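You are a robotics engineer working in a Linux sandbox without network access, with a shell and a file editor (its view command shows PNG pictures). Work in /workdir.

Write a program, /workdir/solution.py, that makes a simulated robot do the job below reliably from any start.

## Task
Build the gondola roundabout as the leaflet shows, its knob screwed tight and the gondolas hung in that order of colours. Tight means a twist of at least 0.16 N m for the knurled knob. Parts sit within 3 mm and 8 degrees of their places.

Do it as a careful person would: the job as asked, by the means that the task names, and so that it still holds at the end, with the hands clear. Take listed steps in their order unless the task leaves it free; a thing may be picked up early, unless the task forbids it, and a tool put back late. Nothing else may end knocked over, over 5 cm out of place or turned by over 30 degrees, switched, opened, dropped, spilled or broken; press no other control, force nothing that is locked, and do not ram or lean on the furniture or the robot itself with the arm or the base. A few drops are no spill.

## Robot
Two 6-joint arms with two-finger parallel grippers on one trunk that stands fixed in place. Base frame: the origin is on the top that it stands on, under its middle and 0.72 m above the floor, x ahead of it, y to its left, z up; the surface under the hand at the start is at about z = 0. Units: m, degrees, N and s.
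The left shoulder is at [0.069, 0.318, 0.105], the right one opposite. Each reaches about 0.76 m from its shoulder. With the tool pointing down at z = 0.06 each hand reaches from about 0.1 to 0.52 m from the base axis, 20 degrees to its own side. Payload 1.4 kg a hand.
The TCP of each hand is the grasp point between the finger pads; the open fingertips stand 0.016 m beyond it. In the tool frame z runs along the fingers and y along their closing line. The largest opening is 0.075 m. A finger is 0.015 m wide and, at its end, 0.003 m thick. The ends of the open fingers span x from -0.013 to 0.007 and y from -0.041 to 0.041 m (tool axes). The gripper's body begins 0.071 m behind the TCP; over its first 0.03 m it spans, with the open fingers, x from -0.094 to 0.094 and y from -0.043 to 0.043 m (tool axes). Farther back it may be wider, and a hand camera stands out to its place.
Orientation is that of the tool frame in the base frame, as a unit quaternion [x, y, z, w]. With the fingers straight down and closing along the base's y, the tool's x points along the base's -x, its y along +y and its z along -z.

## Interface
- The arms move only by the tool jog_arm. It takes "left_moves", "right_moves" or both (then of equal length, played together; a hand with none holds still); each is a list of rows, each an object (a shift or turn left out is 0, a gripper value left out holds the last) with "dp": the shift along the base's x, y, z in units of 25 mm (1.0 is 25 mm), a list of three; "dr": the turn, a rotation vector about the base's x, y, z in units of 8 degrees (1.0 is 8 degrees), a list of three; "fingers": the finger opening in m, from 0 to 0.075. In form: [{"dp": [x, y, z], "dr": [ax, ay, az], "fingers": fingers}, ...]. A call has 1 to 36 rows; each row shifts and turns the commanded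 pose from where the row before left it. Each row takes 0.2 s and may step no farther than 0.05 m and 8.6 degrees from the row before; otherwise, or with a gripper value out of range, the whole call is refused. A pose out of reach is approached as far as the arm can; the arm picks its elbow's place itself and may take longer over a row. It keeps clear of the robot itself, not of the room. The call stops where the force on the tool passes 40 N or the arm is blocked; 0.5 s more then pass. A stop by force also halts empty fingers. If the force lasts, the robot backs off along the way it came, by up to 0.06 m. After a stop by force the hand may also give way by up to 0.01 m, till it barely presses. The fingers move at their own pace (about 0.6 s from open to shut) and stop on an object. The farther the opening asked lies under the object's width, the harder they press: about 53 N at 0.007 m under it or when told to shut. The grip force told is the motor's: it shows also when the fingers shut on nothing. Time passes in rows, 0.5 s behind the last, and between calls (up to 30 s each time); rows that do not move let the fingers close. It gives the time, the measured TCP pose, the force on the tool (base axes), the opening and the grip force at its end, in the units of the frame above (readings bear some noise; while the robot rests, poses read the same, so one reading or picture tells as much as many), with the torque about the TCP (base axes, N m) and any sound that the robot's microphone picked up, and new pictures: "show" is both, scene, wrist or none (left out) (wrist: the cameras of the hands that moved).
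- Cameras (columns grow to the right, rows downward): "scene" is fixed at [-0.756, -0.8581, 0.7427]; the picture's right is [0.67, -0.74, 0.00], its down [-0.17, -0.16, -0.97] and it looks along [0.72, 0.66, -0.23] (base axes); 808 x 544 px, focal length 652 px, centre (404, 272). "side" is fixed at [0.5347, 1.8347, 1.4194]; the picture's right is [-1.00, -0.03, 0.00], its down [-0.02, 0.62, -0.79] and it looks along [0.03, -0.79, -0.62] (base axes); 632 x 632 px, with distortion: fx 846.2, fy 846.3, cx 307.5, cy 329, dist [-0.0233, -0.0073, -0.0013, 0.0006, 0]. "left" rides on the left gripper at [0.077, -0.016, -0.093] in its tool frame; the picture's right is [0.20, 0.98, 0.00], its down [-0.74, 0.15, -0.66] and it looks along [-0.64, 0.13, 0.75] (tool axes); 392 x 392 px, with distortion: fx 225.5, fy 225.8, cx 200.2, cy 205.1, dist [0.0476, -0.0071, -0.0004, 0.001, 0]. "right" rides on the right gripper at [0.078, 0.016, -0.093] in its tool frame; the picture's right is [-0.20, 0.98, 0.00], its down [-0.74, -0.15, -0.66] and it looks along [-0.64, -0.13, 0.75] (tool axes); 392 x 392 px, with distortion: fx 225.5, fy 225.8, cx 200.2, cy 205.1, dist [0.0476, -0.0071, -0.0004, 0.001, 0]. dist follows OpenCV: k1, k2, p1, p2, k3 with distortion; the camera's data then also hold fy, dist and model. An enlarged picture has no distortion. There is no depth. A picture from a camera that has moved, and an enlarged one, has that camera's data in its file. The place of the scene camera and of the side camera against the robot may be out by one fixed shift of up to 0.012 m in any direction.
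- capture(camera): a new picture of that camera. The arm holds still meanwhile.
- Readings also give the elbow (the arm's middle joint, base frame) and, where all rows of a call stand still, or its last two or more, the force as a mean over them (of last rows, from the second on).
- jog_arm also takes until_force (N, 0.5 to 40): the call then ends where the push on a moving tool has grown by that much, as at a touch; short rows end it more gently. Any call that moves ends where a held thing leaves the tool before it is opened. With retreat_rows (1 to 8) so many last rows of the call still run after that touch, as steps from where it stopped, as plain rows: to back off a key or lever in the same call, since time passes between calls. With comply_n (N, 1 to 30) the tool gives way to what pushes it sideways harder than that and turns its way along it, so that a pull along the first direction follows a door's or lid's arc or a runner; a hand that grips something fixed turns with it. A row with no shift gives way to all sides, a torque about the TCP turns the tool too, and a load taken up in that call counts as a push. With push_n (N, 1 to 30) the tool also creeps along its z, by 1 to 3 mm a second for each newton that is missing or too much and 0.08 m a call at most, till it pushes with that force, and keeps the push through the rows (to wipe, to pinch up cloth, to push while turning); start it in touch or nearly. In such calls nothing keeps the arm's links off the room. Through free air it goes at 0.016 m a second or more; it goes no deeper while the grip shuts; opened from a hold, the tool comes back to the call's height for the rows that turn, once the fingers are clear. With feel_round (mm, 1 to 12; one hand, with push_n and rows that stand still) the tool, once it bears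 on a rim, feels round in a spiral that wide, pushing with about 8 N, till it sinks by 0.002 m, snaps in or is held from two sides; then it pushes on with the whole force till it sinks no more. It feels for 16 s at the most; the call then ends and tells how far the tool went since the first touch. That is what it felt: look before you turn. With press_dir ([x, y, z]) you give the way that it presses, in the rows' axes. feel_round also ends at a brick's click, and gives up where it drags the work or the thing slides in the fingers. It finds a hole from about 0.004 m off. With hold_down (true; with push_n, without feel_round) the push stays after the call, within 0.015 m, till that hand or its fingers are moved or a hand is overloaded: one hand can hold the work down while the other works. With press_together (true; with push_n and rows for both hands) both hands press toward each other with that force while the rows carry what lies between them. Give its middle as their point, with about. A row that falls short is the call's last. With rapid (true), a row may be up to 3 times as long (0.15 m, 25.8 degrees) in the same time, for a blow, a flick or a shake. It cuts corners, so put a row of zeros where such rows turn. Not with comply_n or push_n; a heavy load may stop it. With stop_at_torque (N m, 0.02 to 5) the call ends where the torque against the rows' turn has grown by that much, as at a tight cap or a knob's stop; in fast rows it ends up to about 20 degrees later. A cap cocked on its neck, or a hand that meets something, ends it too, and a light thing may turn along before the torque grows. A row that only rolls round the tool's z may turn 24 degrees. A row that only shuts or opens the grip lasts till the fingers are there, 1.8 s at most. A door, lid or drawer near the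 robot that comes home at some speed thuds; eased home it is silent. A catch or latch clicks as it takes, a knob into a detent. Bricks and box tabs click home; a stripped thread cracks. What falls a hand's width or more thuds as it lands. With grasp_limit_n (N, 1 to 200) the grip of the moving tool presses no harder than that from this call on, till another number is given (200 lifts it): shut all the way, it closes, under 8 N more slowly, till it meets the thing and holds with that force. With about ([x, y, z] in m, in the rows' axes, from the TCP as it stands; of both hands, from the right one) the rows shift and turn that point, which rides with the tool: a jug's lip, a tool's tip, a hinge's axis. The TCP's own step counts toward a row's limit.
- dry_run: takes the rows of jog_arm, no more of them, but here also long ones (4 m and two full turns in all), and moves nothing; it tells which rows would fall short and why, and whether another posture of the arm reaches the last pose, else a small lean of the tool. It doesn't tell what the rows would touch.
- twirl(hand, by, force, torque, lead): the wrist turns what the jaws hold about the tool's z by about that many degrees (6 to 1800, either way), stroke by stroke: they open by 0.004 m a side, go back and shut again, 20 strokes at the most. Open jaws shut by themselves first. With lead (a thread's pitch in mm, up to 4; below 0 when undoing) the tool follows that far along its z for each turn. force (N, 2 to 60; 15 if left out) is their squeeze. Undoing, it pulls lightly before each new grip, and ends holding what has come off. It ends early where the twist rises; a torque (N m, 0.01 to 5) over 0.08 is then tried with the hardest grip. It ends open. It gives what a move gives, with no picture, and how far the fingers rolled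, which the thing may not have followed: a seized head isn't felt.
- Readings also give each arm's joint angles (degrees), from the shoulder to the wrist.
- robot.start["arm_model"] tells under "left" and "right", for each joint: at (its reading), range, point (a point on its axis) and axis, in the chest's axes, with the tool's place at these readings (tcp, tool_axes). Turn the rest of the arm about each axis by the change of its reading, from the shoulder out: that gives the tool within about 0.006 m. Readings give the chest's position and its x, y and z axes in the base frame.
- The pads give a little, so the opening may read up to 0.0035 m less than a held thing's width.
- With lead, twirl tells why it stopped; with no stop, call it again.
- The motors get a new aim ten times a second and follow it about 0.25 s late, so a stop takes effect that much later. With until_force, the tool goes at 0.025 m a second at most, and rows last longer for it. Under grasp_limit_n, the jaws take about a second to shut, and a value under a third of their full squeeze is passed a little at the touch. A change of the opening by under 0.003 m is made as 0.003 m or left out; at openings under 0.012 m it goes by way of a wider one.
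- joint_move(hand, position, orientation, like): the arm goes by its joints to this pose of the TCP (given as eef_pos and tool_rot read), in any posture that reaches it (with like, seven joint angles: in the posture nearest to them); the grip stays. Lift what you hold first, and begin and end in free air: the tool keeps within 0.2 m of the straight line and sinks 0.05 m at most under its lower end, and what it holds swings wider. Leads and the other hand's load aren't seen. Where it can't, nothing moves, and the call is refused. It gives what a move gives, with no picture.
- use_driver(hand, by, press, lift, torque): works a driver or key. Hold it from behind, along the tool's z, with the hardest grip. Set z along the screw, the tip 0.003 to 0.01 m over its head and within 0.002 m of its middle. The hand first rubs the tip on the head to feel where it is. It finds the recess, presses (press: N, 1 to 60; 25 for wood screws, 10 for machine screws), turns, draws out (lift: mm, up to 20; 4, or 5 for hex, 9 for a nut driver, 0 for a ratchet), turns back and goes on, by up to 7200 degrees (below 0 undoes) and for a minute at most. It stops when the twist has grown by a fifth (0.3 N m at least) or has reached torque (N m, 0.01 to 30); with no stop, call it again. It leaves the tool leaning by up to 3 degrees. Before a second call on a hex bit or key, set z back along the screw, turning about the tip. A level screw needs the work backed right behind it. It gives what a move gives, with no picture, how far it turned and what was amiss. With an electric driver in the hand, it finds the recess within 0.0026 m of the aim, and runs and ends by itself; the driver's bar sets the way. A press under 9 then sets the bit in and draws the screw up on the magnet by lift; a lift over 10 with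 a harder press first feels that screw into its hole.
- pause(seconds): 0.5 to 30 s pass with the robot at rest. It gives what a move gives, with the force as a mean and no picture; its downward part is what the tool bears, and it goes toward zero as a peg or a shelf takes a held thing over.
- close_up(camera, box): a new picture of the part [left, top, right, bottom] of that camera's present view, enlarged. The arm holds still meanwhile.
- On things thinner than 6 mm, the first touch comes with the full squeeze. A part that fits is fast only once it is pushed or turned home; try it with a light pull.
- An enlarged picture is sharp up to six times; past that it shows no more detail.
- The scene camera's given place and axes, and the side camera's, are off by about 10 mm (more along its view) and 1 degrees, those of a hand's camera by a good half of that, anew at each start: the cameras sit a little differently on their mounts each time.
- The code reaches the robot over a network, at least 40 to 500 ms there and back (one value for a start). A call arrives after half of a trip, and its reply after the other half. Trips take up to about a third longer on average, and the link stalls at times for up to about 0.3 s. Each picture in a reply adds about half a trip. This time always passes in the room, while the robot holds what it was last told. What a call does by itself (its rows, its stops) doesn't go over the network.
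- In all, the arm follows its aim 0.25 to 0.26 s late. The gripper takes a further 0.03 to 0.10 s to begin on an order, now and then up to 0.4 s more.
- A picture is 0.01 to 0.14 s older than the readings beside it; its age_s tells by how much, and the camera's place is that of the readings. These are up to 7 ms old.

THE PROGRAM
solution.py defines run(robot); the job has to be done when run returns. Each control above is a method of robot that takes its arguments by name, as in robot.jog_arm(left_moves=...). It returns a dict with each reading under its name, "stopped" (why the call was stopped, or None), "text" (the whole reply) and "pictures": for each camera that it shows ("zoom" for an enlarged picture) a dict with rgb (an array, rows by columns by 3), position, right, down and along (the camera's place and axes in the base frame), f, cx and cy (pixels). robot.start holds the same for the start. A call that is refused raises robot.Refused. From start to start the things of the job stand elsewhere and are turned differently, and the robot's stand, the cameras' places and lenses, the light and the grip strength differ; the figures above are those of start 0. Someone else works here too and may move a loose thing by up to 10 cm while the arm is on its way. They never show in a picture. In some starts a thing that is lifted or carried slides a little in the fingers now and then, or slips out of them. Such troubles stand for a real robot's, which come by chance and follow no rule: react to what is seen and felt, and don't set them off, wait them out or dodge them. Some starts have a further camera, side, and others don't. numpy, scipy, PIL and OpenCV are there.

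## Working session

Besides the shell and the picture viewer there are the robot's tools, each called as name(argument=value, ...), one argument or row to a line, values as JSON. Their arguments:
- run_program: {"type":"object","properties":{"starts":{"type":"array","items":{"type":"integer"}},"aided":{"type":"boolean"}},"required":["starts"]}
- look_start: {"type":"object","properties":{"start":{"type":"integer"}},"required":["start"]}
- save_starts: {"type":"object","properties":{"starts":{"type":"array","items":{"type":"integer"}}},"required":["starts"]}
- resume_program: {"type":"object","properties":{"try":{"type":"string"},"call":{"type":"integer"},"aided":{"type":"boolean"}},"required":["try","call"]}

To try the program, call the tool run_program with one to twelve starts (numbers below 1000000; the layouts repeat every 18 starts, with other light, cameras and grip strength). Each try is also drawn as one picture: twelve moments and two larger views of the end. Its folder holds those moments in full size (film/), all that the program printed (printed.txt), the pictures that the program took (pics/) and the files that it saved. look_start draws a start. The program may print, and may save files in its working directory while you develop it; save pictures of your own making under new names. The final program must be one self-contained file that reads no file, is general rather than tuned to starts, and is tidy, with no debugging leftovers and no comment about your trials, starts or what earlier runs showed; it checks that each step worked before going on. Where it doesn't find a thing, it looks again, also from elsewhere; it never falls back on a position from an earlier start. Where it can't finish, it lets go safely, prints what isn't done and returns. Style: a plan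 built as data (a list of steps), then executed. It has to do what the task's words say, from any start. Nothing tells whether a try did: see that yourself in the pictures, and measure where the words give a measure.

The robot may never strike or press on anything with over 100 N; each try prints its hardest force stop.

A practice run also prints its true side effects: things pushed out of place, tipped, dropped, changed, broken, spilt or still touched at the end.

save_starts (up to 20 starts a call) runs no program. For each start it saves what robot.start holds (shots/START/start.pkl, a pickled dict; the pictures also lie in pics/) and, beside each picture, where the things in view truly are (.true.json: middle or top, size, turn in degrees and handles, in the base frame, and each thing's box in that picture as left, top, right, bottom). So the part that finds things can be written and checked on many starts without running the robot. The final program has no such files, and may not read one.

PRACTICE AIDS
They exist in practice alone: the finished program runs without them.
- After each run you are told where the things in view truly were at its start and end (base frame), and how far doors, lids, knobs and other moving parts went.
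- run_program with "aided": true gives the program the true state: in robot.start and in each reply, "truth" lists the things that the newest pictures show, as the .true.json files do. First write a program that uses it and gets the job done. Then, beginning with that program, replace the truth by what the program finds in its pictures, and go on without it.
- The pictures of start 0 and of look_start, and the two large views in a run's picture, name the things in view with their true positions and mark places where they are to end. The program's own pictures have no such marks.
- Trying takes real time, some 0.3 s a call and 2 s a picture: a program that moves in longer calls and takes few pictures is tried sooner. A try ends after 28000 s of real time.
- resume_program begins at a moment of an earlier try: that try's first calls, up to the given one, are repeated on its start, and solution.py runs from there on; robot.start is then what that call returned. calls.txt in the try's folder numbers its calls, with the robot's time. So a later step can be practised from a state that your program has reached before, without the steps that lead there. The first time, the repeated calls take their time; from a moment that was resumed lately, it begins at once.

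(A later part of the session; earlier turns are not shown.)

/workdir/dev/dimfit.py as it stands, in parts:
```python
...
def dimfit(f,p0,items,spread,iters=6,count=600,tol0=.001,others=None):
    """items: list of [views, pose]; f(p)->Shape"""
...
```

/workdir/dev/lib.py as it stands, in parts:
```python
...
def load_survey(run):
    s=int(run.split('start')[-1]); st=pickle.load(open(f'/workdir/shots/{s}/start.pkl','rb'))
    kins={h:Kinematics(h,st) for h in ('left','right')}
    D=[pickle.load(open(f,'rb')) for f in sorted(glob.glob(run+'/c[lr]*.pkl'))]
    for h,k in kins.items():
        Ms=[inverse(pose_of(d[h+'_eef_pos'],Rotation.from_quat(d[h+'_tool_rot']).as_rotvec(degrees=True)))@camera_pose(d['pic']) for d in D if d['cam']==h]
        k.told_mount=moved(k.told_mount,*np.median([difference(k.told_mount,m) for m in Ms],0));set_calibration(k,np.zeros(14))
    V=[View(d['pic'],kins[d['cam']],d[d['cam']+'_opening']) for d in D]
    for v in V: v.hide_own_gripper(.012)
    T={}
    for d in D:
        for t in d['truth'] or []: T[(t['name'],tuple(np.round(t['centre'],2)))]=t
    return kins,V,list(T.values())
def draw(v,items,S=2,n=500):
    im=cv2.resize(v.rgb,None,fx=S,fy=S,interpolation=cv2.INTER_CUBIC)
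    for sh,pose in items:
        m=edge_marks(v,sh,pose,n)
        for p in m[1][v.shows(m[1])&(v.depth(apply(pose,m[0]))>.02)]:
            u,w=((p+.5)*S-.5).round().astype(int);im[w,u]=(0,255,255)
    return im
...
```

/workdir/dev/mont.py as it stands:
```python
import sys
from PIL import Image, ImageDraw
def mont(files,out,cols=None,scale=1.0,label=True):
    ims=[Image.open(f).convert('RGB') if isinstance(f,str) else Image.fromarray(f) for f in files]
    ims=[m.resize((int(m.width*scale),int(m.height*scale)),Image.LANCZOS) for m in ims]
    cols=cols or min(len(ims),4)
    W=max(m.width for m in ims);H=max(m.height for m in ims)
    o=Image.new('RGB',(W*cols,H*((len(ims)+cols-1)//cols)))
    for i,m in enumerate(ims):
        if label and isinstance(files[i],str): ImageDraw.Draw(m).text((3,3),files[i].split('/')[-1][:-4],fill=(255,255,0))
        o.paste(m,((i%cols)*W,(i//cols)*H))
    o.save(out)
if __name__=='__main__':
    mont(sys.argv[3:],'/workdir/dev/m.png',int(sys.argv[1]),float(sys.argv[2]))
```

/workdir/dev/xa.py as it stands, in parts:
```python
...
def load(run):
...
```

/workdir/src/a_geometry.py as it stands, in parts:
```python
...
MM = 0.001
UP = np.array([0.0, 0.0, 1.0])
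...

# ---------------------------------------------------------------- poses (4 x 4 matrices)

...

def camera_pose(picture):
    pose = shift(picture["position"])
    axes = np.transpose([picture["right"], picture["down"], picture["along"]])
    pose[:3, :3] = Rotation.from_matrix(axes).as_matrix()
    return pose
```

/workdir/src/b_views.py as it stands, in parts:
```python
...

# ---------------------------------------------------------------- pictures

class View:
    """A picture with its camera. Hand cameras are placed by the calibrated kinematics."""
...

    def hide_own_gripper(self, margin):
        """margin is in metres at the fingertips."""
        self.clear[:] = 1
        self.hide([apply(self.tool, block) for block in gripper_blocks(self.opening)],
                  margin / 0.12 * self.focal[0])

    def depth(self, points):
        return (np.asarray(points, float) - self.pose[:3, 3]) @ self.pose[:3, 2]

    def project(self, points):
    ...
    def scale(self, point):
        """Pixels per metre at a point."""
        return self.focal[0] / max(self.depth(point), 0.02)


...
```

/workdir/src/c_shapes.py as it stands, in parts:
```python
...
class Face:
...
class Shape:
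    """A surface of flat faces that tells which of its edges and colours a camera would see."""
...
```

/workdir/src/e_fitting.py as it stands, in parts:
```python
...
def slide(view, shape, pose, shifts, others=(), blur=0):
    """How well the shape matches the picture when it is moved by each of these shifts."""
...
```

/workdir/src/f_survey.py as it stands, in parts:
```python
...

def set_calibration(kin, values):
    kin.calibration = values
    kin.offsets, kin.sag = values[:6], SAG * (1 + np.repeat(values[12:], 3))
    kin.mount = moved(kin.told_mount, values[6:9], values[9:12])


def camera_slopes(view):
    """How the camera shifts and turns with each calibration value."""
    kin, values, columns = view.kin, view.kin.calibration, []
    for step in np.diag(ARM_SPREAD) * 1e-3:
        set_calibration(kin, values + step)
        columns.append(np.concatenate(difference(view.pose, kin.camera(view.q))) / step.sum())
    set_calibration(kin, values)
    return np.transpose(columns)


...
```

View /workdir/dev/m.png

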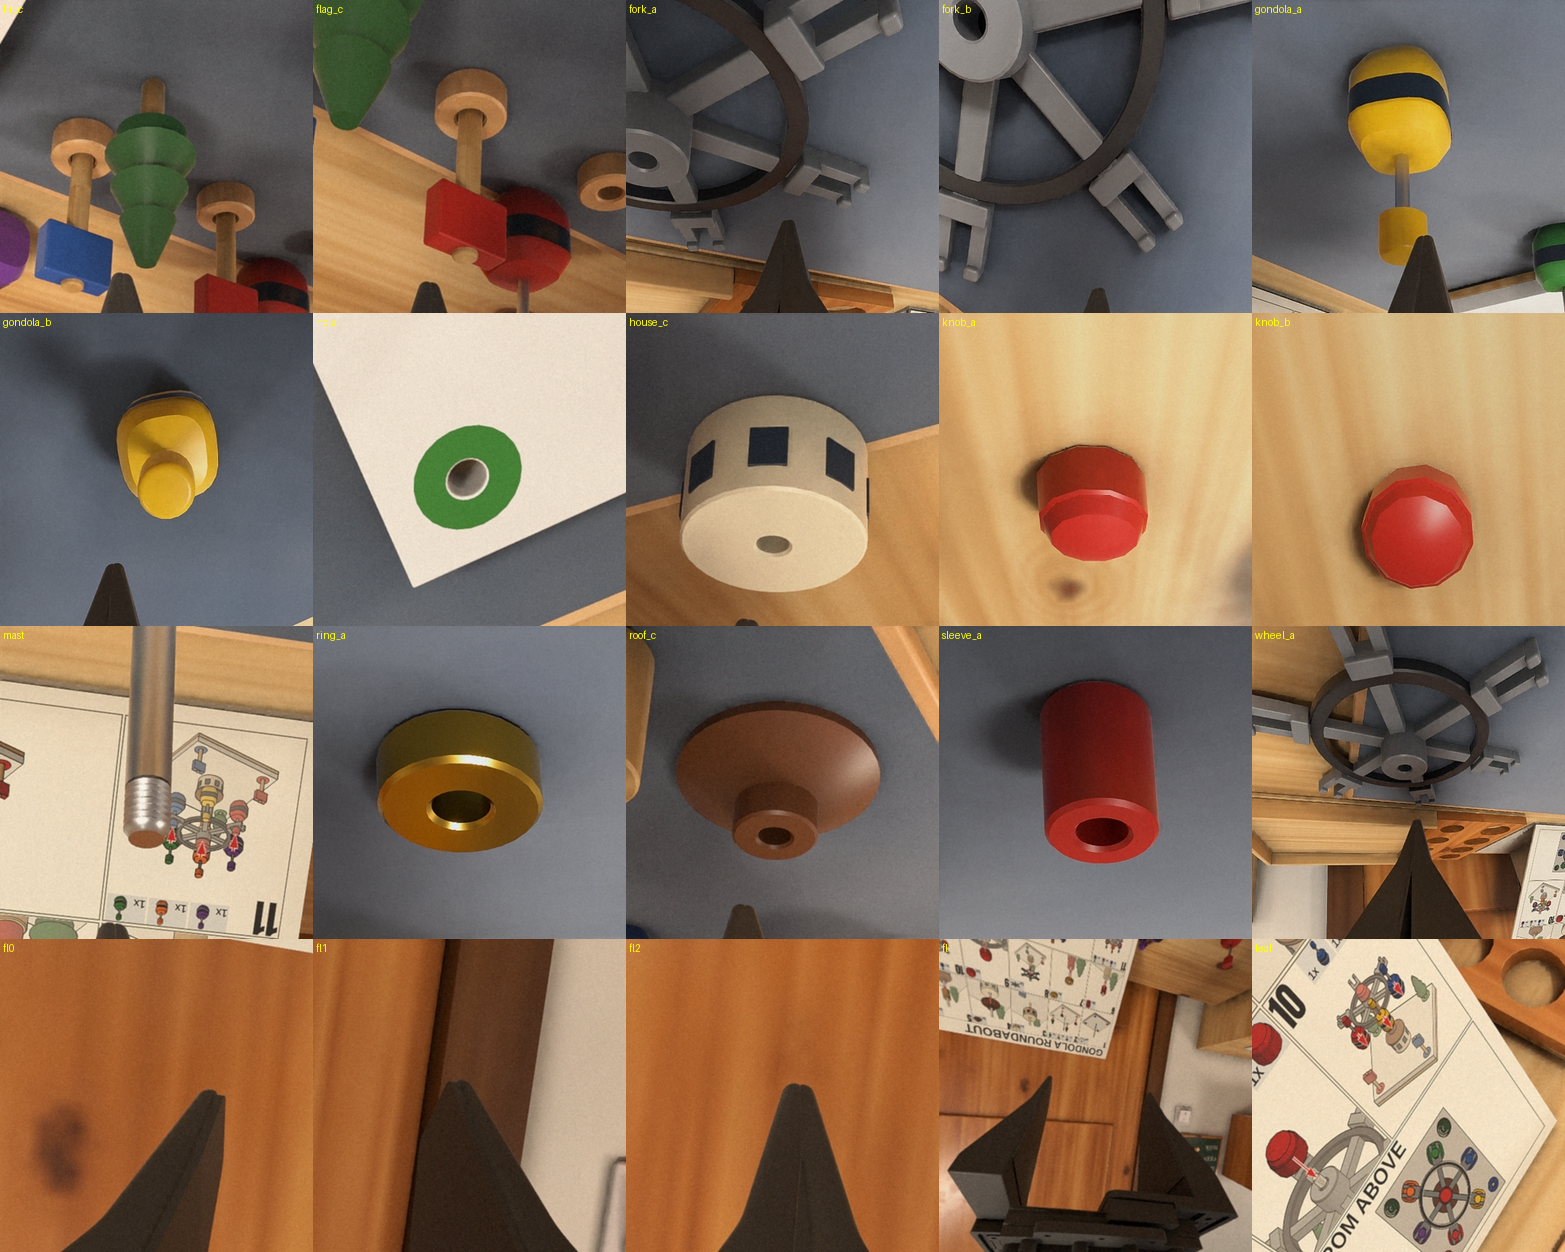

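```bash
cd /workdir && python3 - <<'E'
import re
p='src/a_geometry.py';s=open(p).read()
a=s.index('# ---------------------------------------------------------------- poses')
s=s[:a]+'''# ---------------------------------------------------------------- poses (4 x 4 matrices, or stacks of them)

def turn(axis, degrees):
    """A turn about the x (0), y (1) or z (2) axis."""
    c, s = np.cos(np.radians(degrees)), np.sin(np.radians(degrees))
    i, j = (axis + 1) % 3, (axis + 2) % 3
    pose = np.zeros(np.shape(degrees) + (4, 4)) + np.eye(4)
    pose[..., i, i], pose[..., i, j], pose[..., j, i], pose[..., j, j] = c, -s, s, c
    return pose


def shift(vector):
    pose = np.zeros(np.shape(vector)[:-1] + (4, 4)) + np.eye(4)
    pose[..., :3, 3] = vector
    return pose


def pose_of(position, rotvec=(0, 0, 0)):
    pose = shift(position)
    pose[:3, :3] = cv2.Rodrigues(np.radians(np.asarray(rotvec, float)))[0]
    return pose


def inverse(pose):
    return np.linalg.inv(pose)


def apply(pose, points):
    if np.ndim(points) == 1:
        return pose[..., :3, :3] @ np.asarray(points, float) + pose[..., :3, 3]
    return np.asarray(points, float) @ np.swapaxes(pose[..., :3, :3], -1, -2) + pose[..., None, :3, 3]


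def raised(pose, height):
    return shift(np.multiply.outer(height, UP)) @ pose


def difference(start, end):
    """The shift and the rotation vector, in base axes, that lead from one pose to another."""
    rotvec = Rotation.from_matrix(end[:3, :3] @ start[:3, :3].T).as_rotvec(degrees=True)
    return end[:3, 3] - start[:3, 3], rotvec


def moved(pose, by, rotvec=(0, 0, 0)):
    """The pose shifted, and turned about its own origin, in base axes."""
    result = pose_of((0, 0, 0), rotvec) @ pose
    result[:3, 3] = pose[:3, 3] + by
    return result


def norm(vector):
    return np.sqrt(np.einsum("...i,...i", vector, vector))


def unit(vector):
    return vector / np.maximum(norm(vector), 1e-12)[..., None]


def wrap(degrees, period=360.0):
    return (degrees + period / 2) % period - period / 2


def bearing(vector):
    return np.degrees(np.arctan2(vector[..., 1], vector[..., 0]))


def heading(degrees):
    return turn(2, degrees)[..., :3, 0]


def angle(one, other):
    return np.degrees(np.arccos(np.clip((unit(one) * unit(other)).sum(-1), -1, 1)))


def lean(pose):
    """The angle between a pose's z axis and the vertical."""
    return angle(pose[..., :3, 2], UP)


def upright(position, yaw=0.0):
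    return shift(position) @ turn(2, yaw)


def pointing(yaw, tilt):
    """The tool pointing down, its fingers then swung by tilt toward the bearing yaw."""
    return turn(2, yaw) @ turn(1, 180 - np.asarray(tilt))


# ---------------------------------------------------------------- kinematics

UPPER_ARM, FOREARM, WRIST_LINK = 0.264, (0.245, 0.0, 0.06), 0.074
TCP_FROM_WRIST = np.array([0.0441, 0.0, 0.1662])
LINK_MASSES = (1.47, 0.98, 0.47, 0.4, 0.7)
SAG = np.array([0.0, 0.065, 0.065, 0.4, 0.35, 0.0])  # degrees per N m of gravity load


class Kinematics:
    """One arm. Joints: yaw, shoulder, elbow, wrist pitch, wrist swing, roll.

    flange() is the pose that the robot reads; camera() and tool() add what calibration found.
    """

    def __init__(self, side, start):
        self.side, self.sign = side, 1 if side == "left" else -1
        model = start["arm_model"][side]
        self.foot = np.array([*model["point"][0][:2], 0.0]) + start["chest position"]
        ends = [self.joints_of(angles) for angles in np.transpose(model["range"])]
        self.low, self.high = np.min(ends, 0), np.max(ends, 0)
        self.take_mount(start)

    def take_mount(self, reply):
        """Takes the hand camera's place on the tool from a reply that holds its picture."""
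        self.told_mount = inverse(self.flange_read(reply)) @ camera_pose(reply["pictures"][self.side])
        self.camera_in_tool = self.told_mount
        self.set_calibration(np.zeros(14))

    def set_calibration(self, values):
        """Joint offsets (6), the mount's shift (3) and turn (3), and the sag of arm and wrist (2)."""
        self.calibration = values
        self.offsets, self.sag = values[:6], SAG * (1 + np.repeat(values[12:], 3))
        self.mount = moved(self.told_mount, values[6:9], values[9:12])

    def flange_read(self, reply):
        rotvec = Rotation.from_quat(reply[f"{self.side}_tool_rot"]).as_rotvec(degrees=True)
        return pose_of(reply[f"{self.side}_eef_pos"], rotvec)

    def joints_of(self, angles):
        s = self.sign
        return np.array([-s * angles[0], angles[1], angles[3], angles[4], s * (angles[5] - 90), -s * angles[6]])

    def frames(self, q):
        """The frames behind each of the six joints, and the flange."""
        q = np.moveaxis(q, -1, 0)
        yaw = shift(self.foot) @ turn(2, q[0])
        shoulder = yaw @ shift((0.02, 0, 0)) @ turn(1, q[1])
        elbow = shoulder @ shift((0, 0, UPPER_ARM)) @ turn(1, q[2] - 90)
        pitch = elbow @ shift(FOREARM) @ turn(1, q[3])
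        swing = pitch @ shift((WRIST_LINK, 0, 0)) @ turn(2, q[4])
        roll = swing @ turn(0, q[5])
        return yaw, shoulder, elbow, pitch, swing, roll, roll @ (turn(1, 90) @ shift(TCP_FROM_WRIST))

    def flange(self, q):
        return self.frames(q)[-1]

    def flange_joints(self, pose):
        """The joints that give this flange pose, whatever their limits; NaN if out of reach."""
        wrist = apply(pose, -TCP_FROM_WRIST) - self.foot
        yaw = bearing(wrist)
        m = turn(2, -yaw) @ pose
        swing = np.arcsin(np.clip(m[..., 1, 2], -1, 1))
        pitch = np.arctan2(-m[..., 2, 2], m[..., 0, 2])
        roll = np.arctan2(m[..., 1, 0], m[..., 1, 1])
        out = norm(wrist[..., :2]) - 0.02 - WRIST_LINK * np.cos(pitch)
        high = wrist[..., 2] + WRIST_LINK * np.sin(pitch)
        fore = math.hypot(*FOREARM)
        cosine = (out * out + high * high - UPPER_ARM ** 2 - fore ** 2) / (2 * UPPER_ARM * fore)
        bend = np.arccos(np.where(np.abs(cosine) < 1, cosine, np.nan))
        shoulder = np.arctan2(out, high) - np.arctan2(fore * np.sin(bend), UPPER_ARM + fore * cosine)
        elbow = bend + math.atan2(FOREARM[2], FOREARM[0])
        return np.degrees(np.stack([np.radians(yaw), shoulder, elbow, pitch - shoulder - elbow + math.pi / 2,
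                                    swing, roll], -1))

    def slack(self, q):
        """Degrees left to the nearest joint limit, or to a nearly stretched elbow."""
        left = np.minimum(np.minimum(q - self.low, self.high - q).min(-1), (q[..., 2] - 25) / 2)
        return np.nan_to_num(left, nan=-180.0)

    def axes(self, q):
        """A point on each joint's axis, the axes, and the flange."""
        frames = self.frames(q)
        return (np.stack([f[..., :3, 3] for f in frames[:6]], -2),
                np.stack([f[..., :3, k] for f, k in zip(frames, (2, 1, 1, 1, 2, 0))], -2), frames[6])

    def slopes(self, q, point):
        """How a point carried by the tool shifts (m) and turns, per degree of each joint."""
        at, axes, _ = self.axes(q)
        return np.c_[np.radians(np.cross(axes, point - at)), axes].T

    def weight_torques(self, q):
        at, axes, flange = self.axes(q)
        centres = np.concatenate([(at[..., 1:4, :] + at[..., 2:5, :]) / 2, at[..., 4:5, :],
                                  apply(flange, [(-0.044, 0, -0.09)])], -2)
        carried = np.triu(np.ones((6, 5)), -1) * LINK_MASSES
        lever = carried @ centres - carried.sum(1)[:, None] * at
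        return 9.81 * (axes[..., 1] * lever[..., 0] - axes[..., 0] * lever[..., 1])

    def bent(self, q):
        """How far the joints truly are from their readings."""
        return self.offsets + self.sag * self.weight_torques(q)

    def camera(self, q):
        return self.flange(q + self.bent(q)) @ self.mount

    def tool(self, q):
        return self.camera(q) @ inverse(self.camera_in_tool)

    def joints(self, tool):
        """The readings at which the tool truly has this pose; NaN if out of reach."""
        true = self.flange_joints(tool @ (self.camera_in_tool @ inverse(self.mount)))
        return true - self.bent(true - self.offsets)


'''+s[s.index('def camera_pose'):]
open(p,'w').write(s)
p='src/f_survey.py';s=open(p).read()
a=s.index('def set_calibration');b=s.index('def camera_slopes');s=s[:a]+s[b:]
s=re.sub(r'set_calibration\(kin, ','kin.set_calibration(',s)
open(p,'w').write(s)
p='dev/lib.py';s=open(p).read();s=s.replace('set_calibration(k,np.zeros(14))','k.set_calibration(np.zeros(14));k.camera_in_tool=k.told_mount');open(p,'w').write(s)
E
cd dev && cat > t7.py <<'E'
from lib import *
ims=[]
for s in range(3):
    kins,V,T=load_survey(f'/workdir/runs/008_start{s}')
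    for h,k in kins.items():
        vs=[v for v in V if v.kin is k];m=np.mean([v.rgb for v in vs],0).astype(np.uint8);ims.append(m)
print(k.low,k.high,kins['left'].low,kins['left'].high)
q=np.random.uniform(k.low,k.high,(20000,6));t=time.time();P=k.tool(q);print(time.time()-t);t=time.time();q2=k.joints(P);print(time.time()-t,np.nanmedian(np.abs(q2-q),0))
mont(ims,'m.png',3,1.3)
st=pickle.load(open('/workdir/shots/0/start.pkl','rb'));print(st.keys());print(st['arm_model']['left']['range'])
E
python3 t7.py
```

```text
[-148.  -88.    2.  -88.  -88. -118.] [173. 118. 175.  88.  88. 118.] [-173.  -88.    2.  -88.  -88. -118.] [148. 118. 175.  88.  88. 118.]
0.0873115062713623
0.061998844146728516 [0.    0.003 0.003 0.006 0.001 0.   ]
dict_keys(['stopped', 'text', 'time_s', 'left_eef_pos', 'left_tool_rot', 'left_contact_force', 'left_torque', 'left_opening', 'left_gripper_force', 'left_joint angles', 'left_elbow', 'right_eef_pos', 'right_tool_rot', 'right_contact_force', 'right_torque', 'right_opening', 'right_gripper_force', 'right_joint angles', 'right_elbow', 'chest position', 'chest axes', 'pictures', 'arm_model'])
[[-148.0, 173.0], [-88.0, 118.0], [0.0, 0.0], [2.0, 175.0], [-88.0, 88.0], [2.0, 178.0], [-118.0, 118.0]]
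```

View /workdir/dev/m.png

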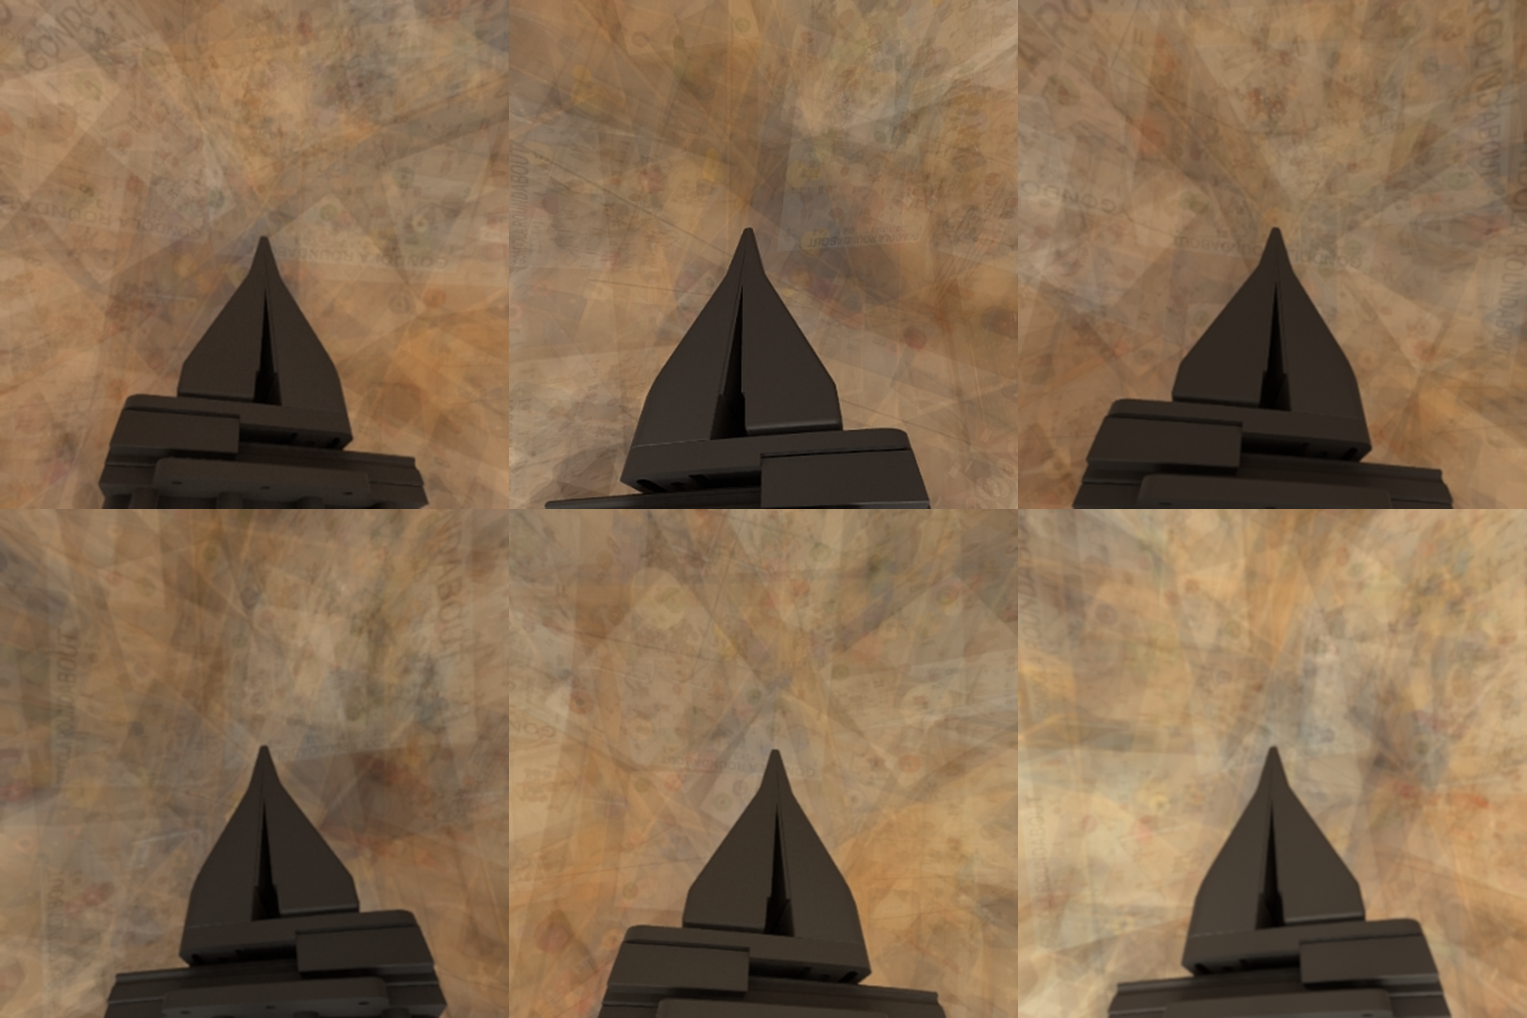

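```bash
cd /workdir/dev && cat > t8.py <<'E'
from dimfit import *
items=[];told=[]
for s in range(9):
    kins,V,T=load_survey(f'/workdir/runs/008_start{s}')
    for h,k in kins.items():
        vs=[]
        for n in ('0','1',''):
            d=pickle.load(open(f'/workdir/runs/008_start{s}/f{h[0]}{n}.pkl','rb'));v=View(d['pic']);v.pose=k.told_mount;vs.append(v)
        items.append([vs,np.eye(4)]);told.append(k.told_mount)
print(d[h+'_opening'])
def f(p):
    secs=[(16,p[0],p[1],0,p[2],p[3]),(p[4],p[5],p[6],0,p[7],p[8]),(-32,p[9],p[10],p[11],p[12],p[13])]
    faces=[]
    for side in (-1,1):
        rings=[np.array([(f_,side*(37.5+i),z),(f_,side*(37.5+tf),z),(b,side*(37.5+tb),z),(b,side*(37.5+i),z)])[::side]*MM for z,b,f_,i,tf,tb in secs]
        faces.append(Face(rings[0],'dark'))
        for hi,lo in zip(rings,rings[1:]):
            faces+=[Face(np.array([lo[k],lo[(k+1)%4],hi[(k+1)%4],hi[k]]),'dark') for k in range(4)]
    return Shape(faces)
p0=[-5,6,2,3,-5,-23,6.5,5,5,-46,7,1.5,16,16];sh=f(p0)
for it in items:
    v=it[0][2];S=np.array(list(itertools.product(np.arange(-12,12.1,.5),np.arange(-12,12.1,.5),[0])))*MM@v.pose[:3,:3].T
    best=max((slide(v,sh,shift(v.pose[:3,2]*dz),S,blur=1).max(),dz) for dz in np.arange(-12,12.1,2)*MM);P=shift(v.pose[:3,2]*best[1]);P=shift(S[slide(v,sh,P,S,blur=1).argmax()])@P
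    it[1]=fit([v],sh,P,(.01,.01,.01,.35,.35,.35),tolerance=.001).pose
import dimfit as D
p=dimfit(f,p0,items,(.01,.01,.01,.35,.35,.35),iters=8)
p=dimfit(f,p,items,(.01,.01,.01,.35,.35,.35),iters=6,tol0=.0005)
O=np.array([np.r_[P[:3,3]*1000,difference(np.eye(4),P)[1]] for _,P in items]);print(O,O[::2].mean(0),O[1::2].mean(0),O.std(0))
print(np.array([t[:3,3] for t in told])*1000)
mont([draw(v,[(f(p),P)],1.3,900) for vs,P in items[:2] for v in vs],'m.png',3)
E
python3 t8.py
```

```text
0.0749
p [-5.41, 6.16, 2.89, 3.0, -12.29, -27.62, 7.7, 6.75, 5.0, -43.98, 8.46, 1.28, 14.08, 16.0] sd [1.13, 1.13, 0.03, 3.16, 0.17, 1.14, 1.13, 0.05, 3.16, 1.16, 1.14, 0.06, 0.14, 3.16] res px 0.19 18
p [-5.55, 6.03, 2.89, 3.0, -12.46, -27.76, 7.71, 6.72, 5.0, -43.55, 8.58, 1.19, 13.92, 16.0] sd [1.13, 1.13, 0.03, 3.16, 0.17, 1.14, 1.13, 0.05, 3.16, 1.16, 1.14, 0.06, 0.14, 3.16] res px 0.19 18
[[ -6.861   3.638   6.699   0.192   0.719   0.436]
 [  6.29   -6.014  -6.169   0.44    1.331   0.344]
 [  0.848  -1.14   -0.276  -0.477  -0.156  -0.19 ]
 [ -6.221   1.768   3.133   0.399   0.038  -0.363]
 [ -4.831   3.885  -0.925  -0.789   0.267  -0.453]
 [ -4.87   -1.591   1.309   0.647   0.85   -0.15 ]
 [ -1.223   3.168  -1.093  -0.473  -0.048  -0.037]
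 [  1.505   6.359  -2.533  -0.134   0.477  -0.556]
 [-11.328   4.986   1.873  -0.486   0.415  -0.064]
 [-14.014   3.92    8.512  -0.645   0.265   0.269]
 [  7.449   1.921  -2.68   -0.694   0.434   0.002]
 [ -3.434   0.149   1.289   0.351   0.786   0.196]
 [  0.24    3.802   0.779  -0.468   0.457  -0.353]
 [  3.571   2.478  -5.889   0.404  -0.358  -0.045]
 [  6.072  -1.739  -1.724  -0.839   0.22   -0.375]
 [  4.578  -1.358  -6.649   0.167   0.75    0.034]
 [  4.763   3.94   -1.359  -0.129   0.985  -0.966]
 [  2.25    3.752   8.884  -0.151   0.513   0.06 ]] [-0.541  2.495  0.144 -0.463  0.366 -0.222] [-1.149  1.052  0.21   0.164  0.517 -0.024] [6.03  3.021 4.413 0.466 0.412 0.339]
[[ 77.839 -14.875 -93.431]
 [ 77.604  16.331 -93.144]
 [ 77.774 -14.725 -93.557]
 [ 77.61   16.176 -93.228]
 [ 77.728 -14.783 -93.47 ]
 [ 77.544  16.364 -93.188]
 [ 77.804 -14.791 -93.455]
 [ 77.528  16.241 -93.199]
 [ 77.676 -14.745 -93.429]
 [ 76.774  15.988 -92.162]
 [ 77.733 -14.743 -93.553]
 [ 77.618  16.273 -93.12 ]
 [ 77.804 -14.737 -93.526]
 [ 77.537  16.371 -93.119]
 [ 77.758 -14.914 -93.542]
 [ 77.573  16.235 -93.209]
 [ 77.766 -14.737 -93.519]
 [ 78.538  16.355 -92.382]]
```

View /workdir/dev/m.png

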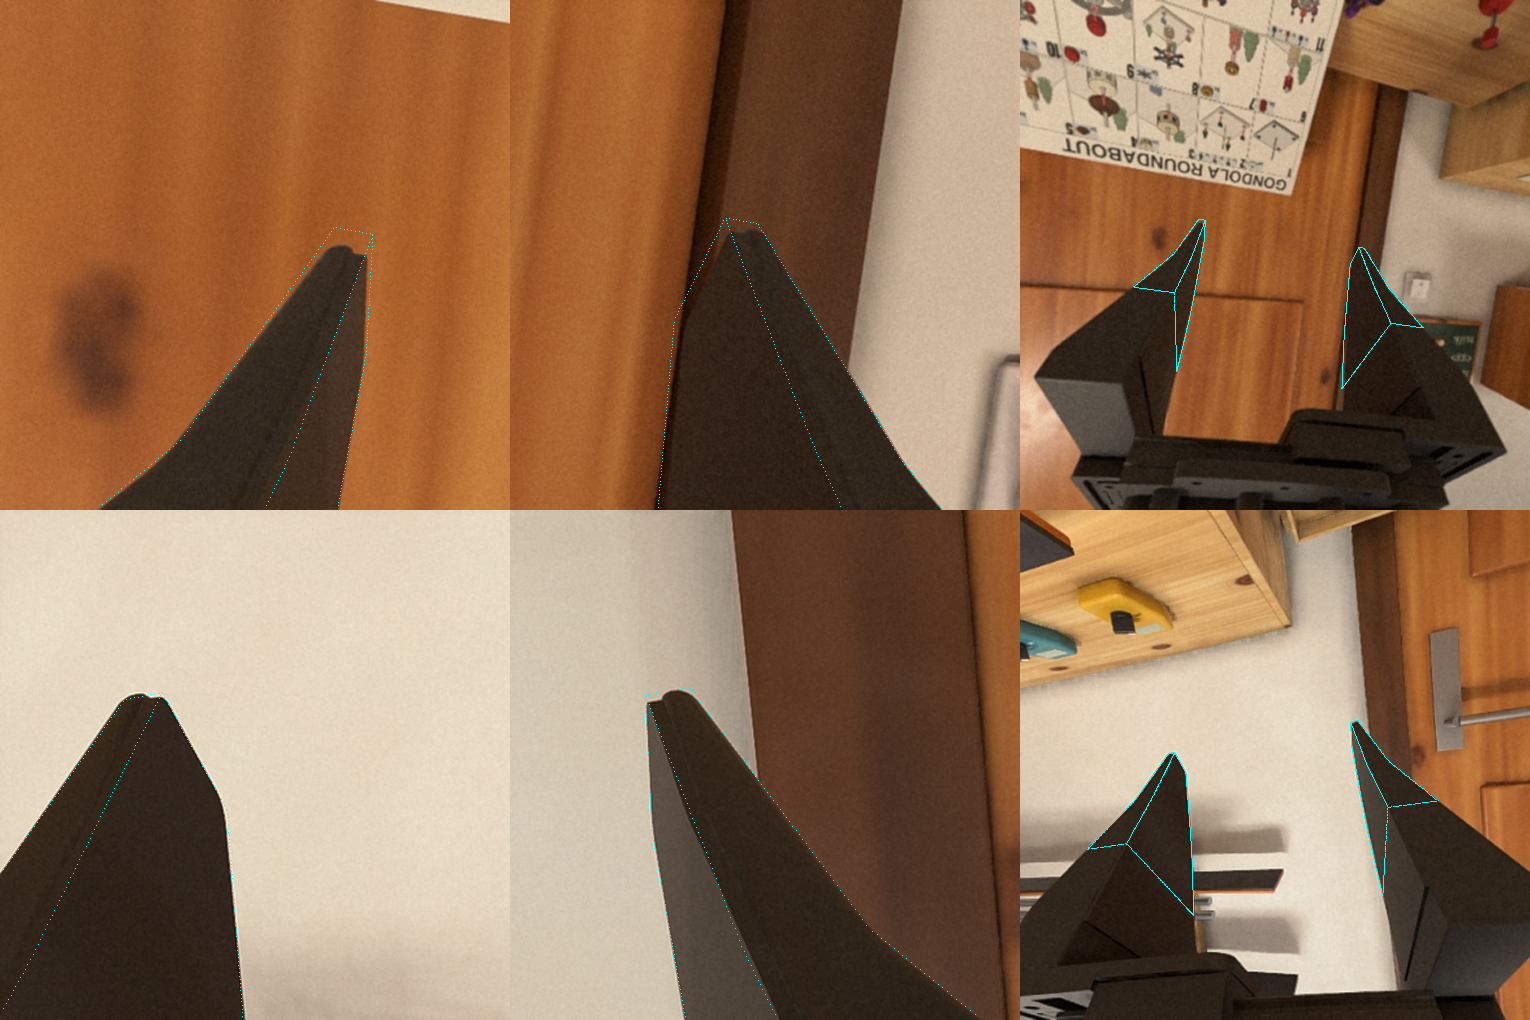

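```bash
cd /workdir && python3 - <<'E'
p='src/b_views.py';s=open(p).read()
a=s.index('# ---------------------------------------------------------------- pictures')
s='''# ---------------------------------------------------------------- the robot's body (lengths in mm)

WIDE = 75 * MM
# Cross-sections of a finger in the tool frame: z, x of its back edge, x of its front edge, thickness.
FINGER = np.array([(16, -5.5, 6, 2.9), (-12.5, -27.8, 7.7, 6.7), (-32, -43.5, 8.5, 14),
                   (-45, -66, 8.5, 21), (-53, -94, 8.5, 26), (-70, -94, 8.5, 27)])
GRIPPER_PLATE = np.array(list(itertools.product((-94, 8), (-46, 46), (-87, -62))))


def finger_rings(side, opening):
    """The corners of the cross-sections of the finger on one side (1 or -1)."""
    rings = [[(front, 0, z), (front, side * thick, z), (back, side * thick, z), (back, 0, z)][::side]
             for z, back, front, thick in FINGER]
    return np.array(rings) * MM + (0, side * opening / 2, 0)


def gripper_blocks(opening):
    """The corners of convex blocks that make up the fingers and their plate."""
    fingers = [finger_rings(side, opening) for side in (-1, 1)]
    return [GRIPPER_PLATE * MM] + [np.r_[a, b] for rings in fingers for a, b in zip(rings, rings[1:])]


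def balls(start, end, radius, count):
    """A row of balls, each as x, y, z, radius."""
    return np.c_[np.linspace(start, end, count), np.full(count, radius)] * MM


def finger_balls():
    rows = []
    for z in (14.5, 10.5, 6, 1, -5, -12, -20, -30, -42, -58):
        back, front, thick = (np.interp(-z, -FINGER[:, 0], column) for column in FINGER[:, 1:].T)
        r = thick / 2
        rows.append(balls((back + r, r, z), (front - r, r, z), r, 3 if z > 10 else 5))
    return np.concatenate(rows)


FINGER_BALLS = finger_balls()
UPPER_ARM_BALLS = balls((0, 0, 30), (0, 0, 264), 50, 6)
FOREARM_BALLS = balls((50, 0, 60), (245, 0, 60), 42, 6)
HAND_BALLS = np.concatenate([balls((-81, y, -75), (-5, y, -75), 16, 4) for y in (-34, -11, 11, 34)]
                            + [balls((-44, 0, -105), (-44, 0, -135), 34, 2)])
WRIST_BALLS = balls((74, 0, 0), (74, 0, 60), 42, 2)
LEFT_CAMERA_BALLS = np.r_[balls((-10, -4, -122), (65, -15, -114), 11, 6), balls((86, -18, -104), (86, -18, -104), 24, 1)]


def placed(pose, some_balls):
    centres = apply(pose, some_balls[:, :3])
    return np.concatenate([centres, np.broadcast_to(some_balls[:, 3:], centres.shape[:-1] + (1,))], -1)


def link_balls(kin, q):
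    frames = kin.frames(q)
    return np.concatenate([placed(frames[1], UPPER_ARM_BALLS), placed(frames[2], FOREARM_BALLS),
                           placed(frames[3], WRIST_BALLS)], -2)


def hand_balls(kin, opening):
    """The hand in the tool frame: camera, body and fingers."""
    finger = FINGER_BALLS + (0, opening / 2, 0, 0)
    return np.r_[LEFT_CAMERA_BALLS * (1, kin.sign, 1, 1), HAND_BALLS, finger, finger * (1, -1, 1, 1)]


'''+s[a:]
s=s.replace('''    def hide_own_gripper''','''    def hide_balls(self, some_balls):
        for ball in some_balls[self.depth(some_balls[:, :3]) > 0.03]:
            across = np.cross(unit(ball[:3] - self.pose[:3, 3]), heading(np.arange(0, 360, 30)) @ self.pose[:3, :3].T)
            outline = np.clip(self.project(ball[:3] + unit(across) * (ball[3] + 3 * MM)), -20000, 20000)
            cv2.fillConvexPoly(self.clear, cv2.convexHull(outline.round().astype(np.int32)), 0)

    def hide_own_gripper''')
open(p,'w').write(s)
E
cd dev && cat > t9.py <<'E'
from lib import *
ims=[]
for s,cam,box in ((0,'scene',(150,130,700,544)),(0,'side',(280,90,632,500)),(5,'scene',(150,130,700,544)),(3,'scene',(100,100,750,544))):
    st=pickle.load(open(f'/workdir/shots/{s}/start.pkl','rb'));v=View(st['pictures'][cam]);im=cv2.resize(v.rgb,None,fx=2,fy=2,interpolation=cv2.INTER_CUBIC)
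    B=[balls((0,0,30),(-30,0,150),55,3),balls((-30,0,150),(-170,0,560),35,8)]
    for h in ('left','right'):
        k=Kinematics(h,st);q=k.joints_of(st[h+'_joint angles']);B+=[link_balls(k,q),placed(k.tool(q),hand_balls(k,.075))]
    for b in np.concatenate(B):
        cv2.circle(im,tuple((v.project(b[:3])*2).astype(int).tolist()),int(b[3]*v.scale(b[:3])*2),(0,255,255),1)
    ims.append(im[box[1]*2:box[3]*2,box[0]*2:box[2]*2])
mont(ims[:2],'m.png',2,.85)
E
python3 t9.py
```

```text
(no output)
```

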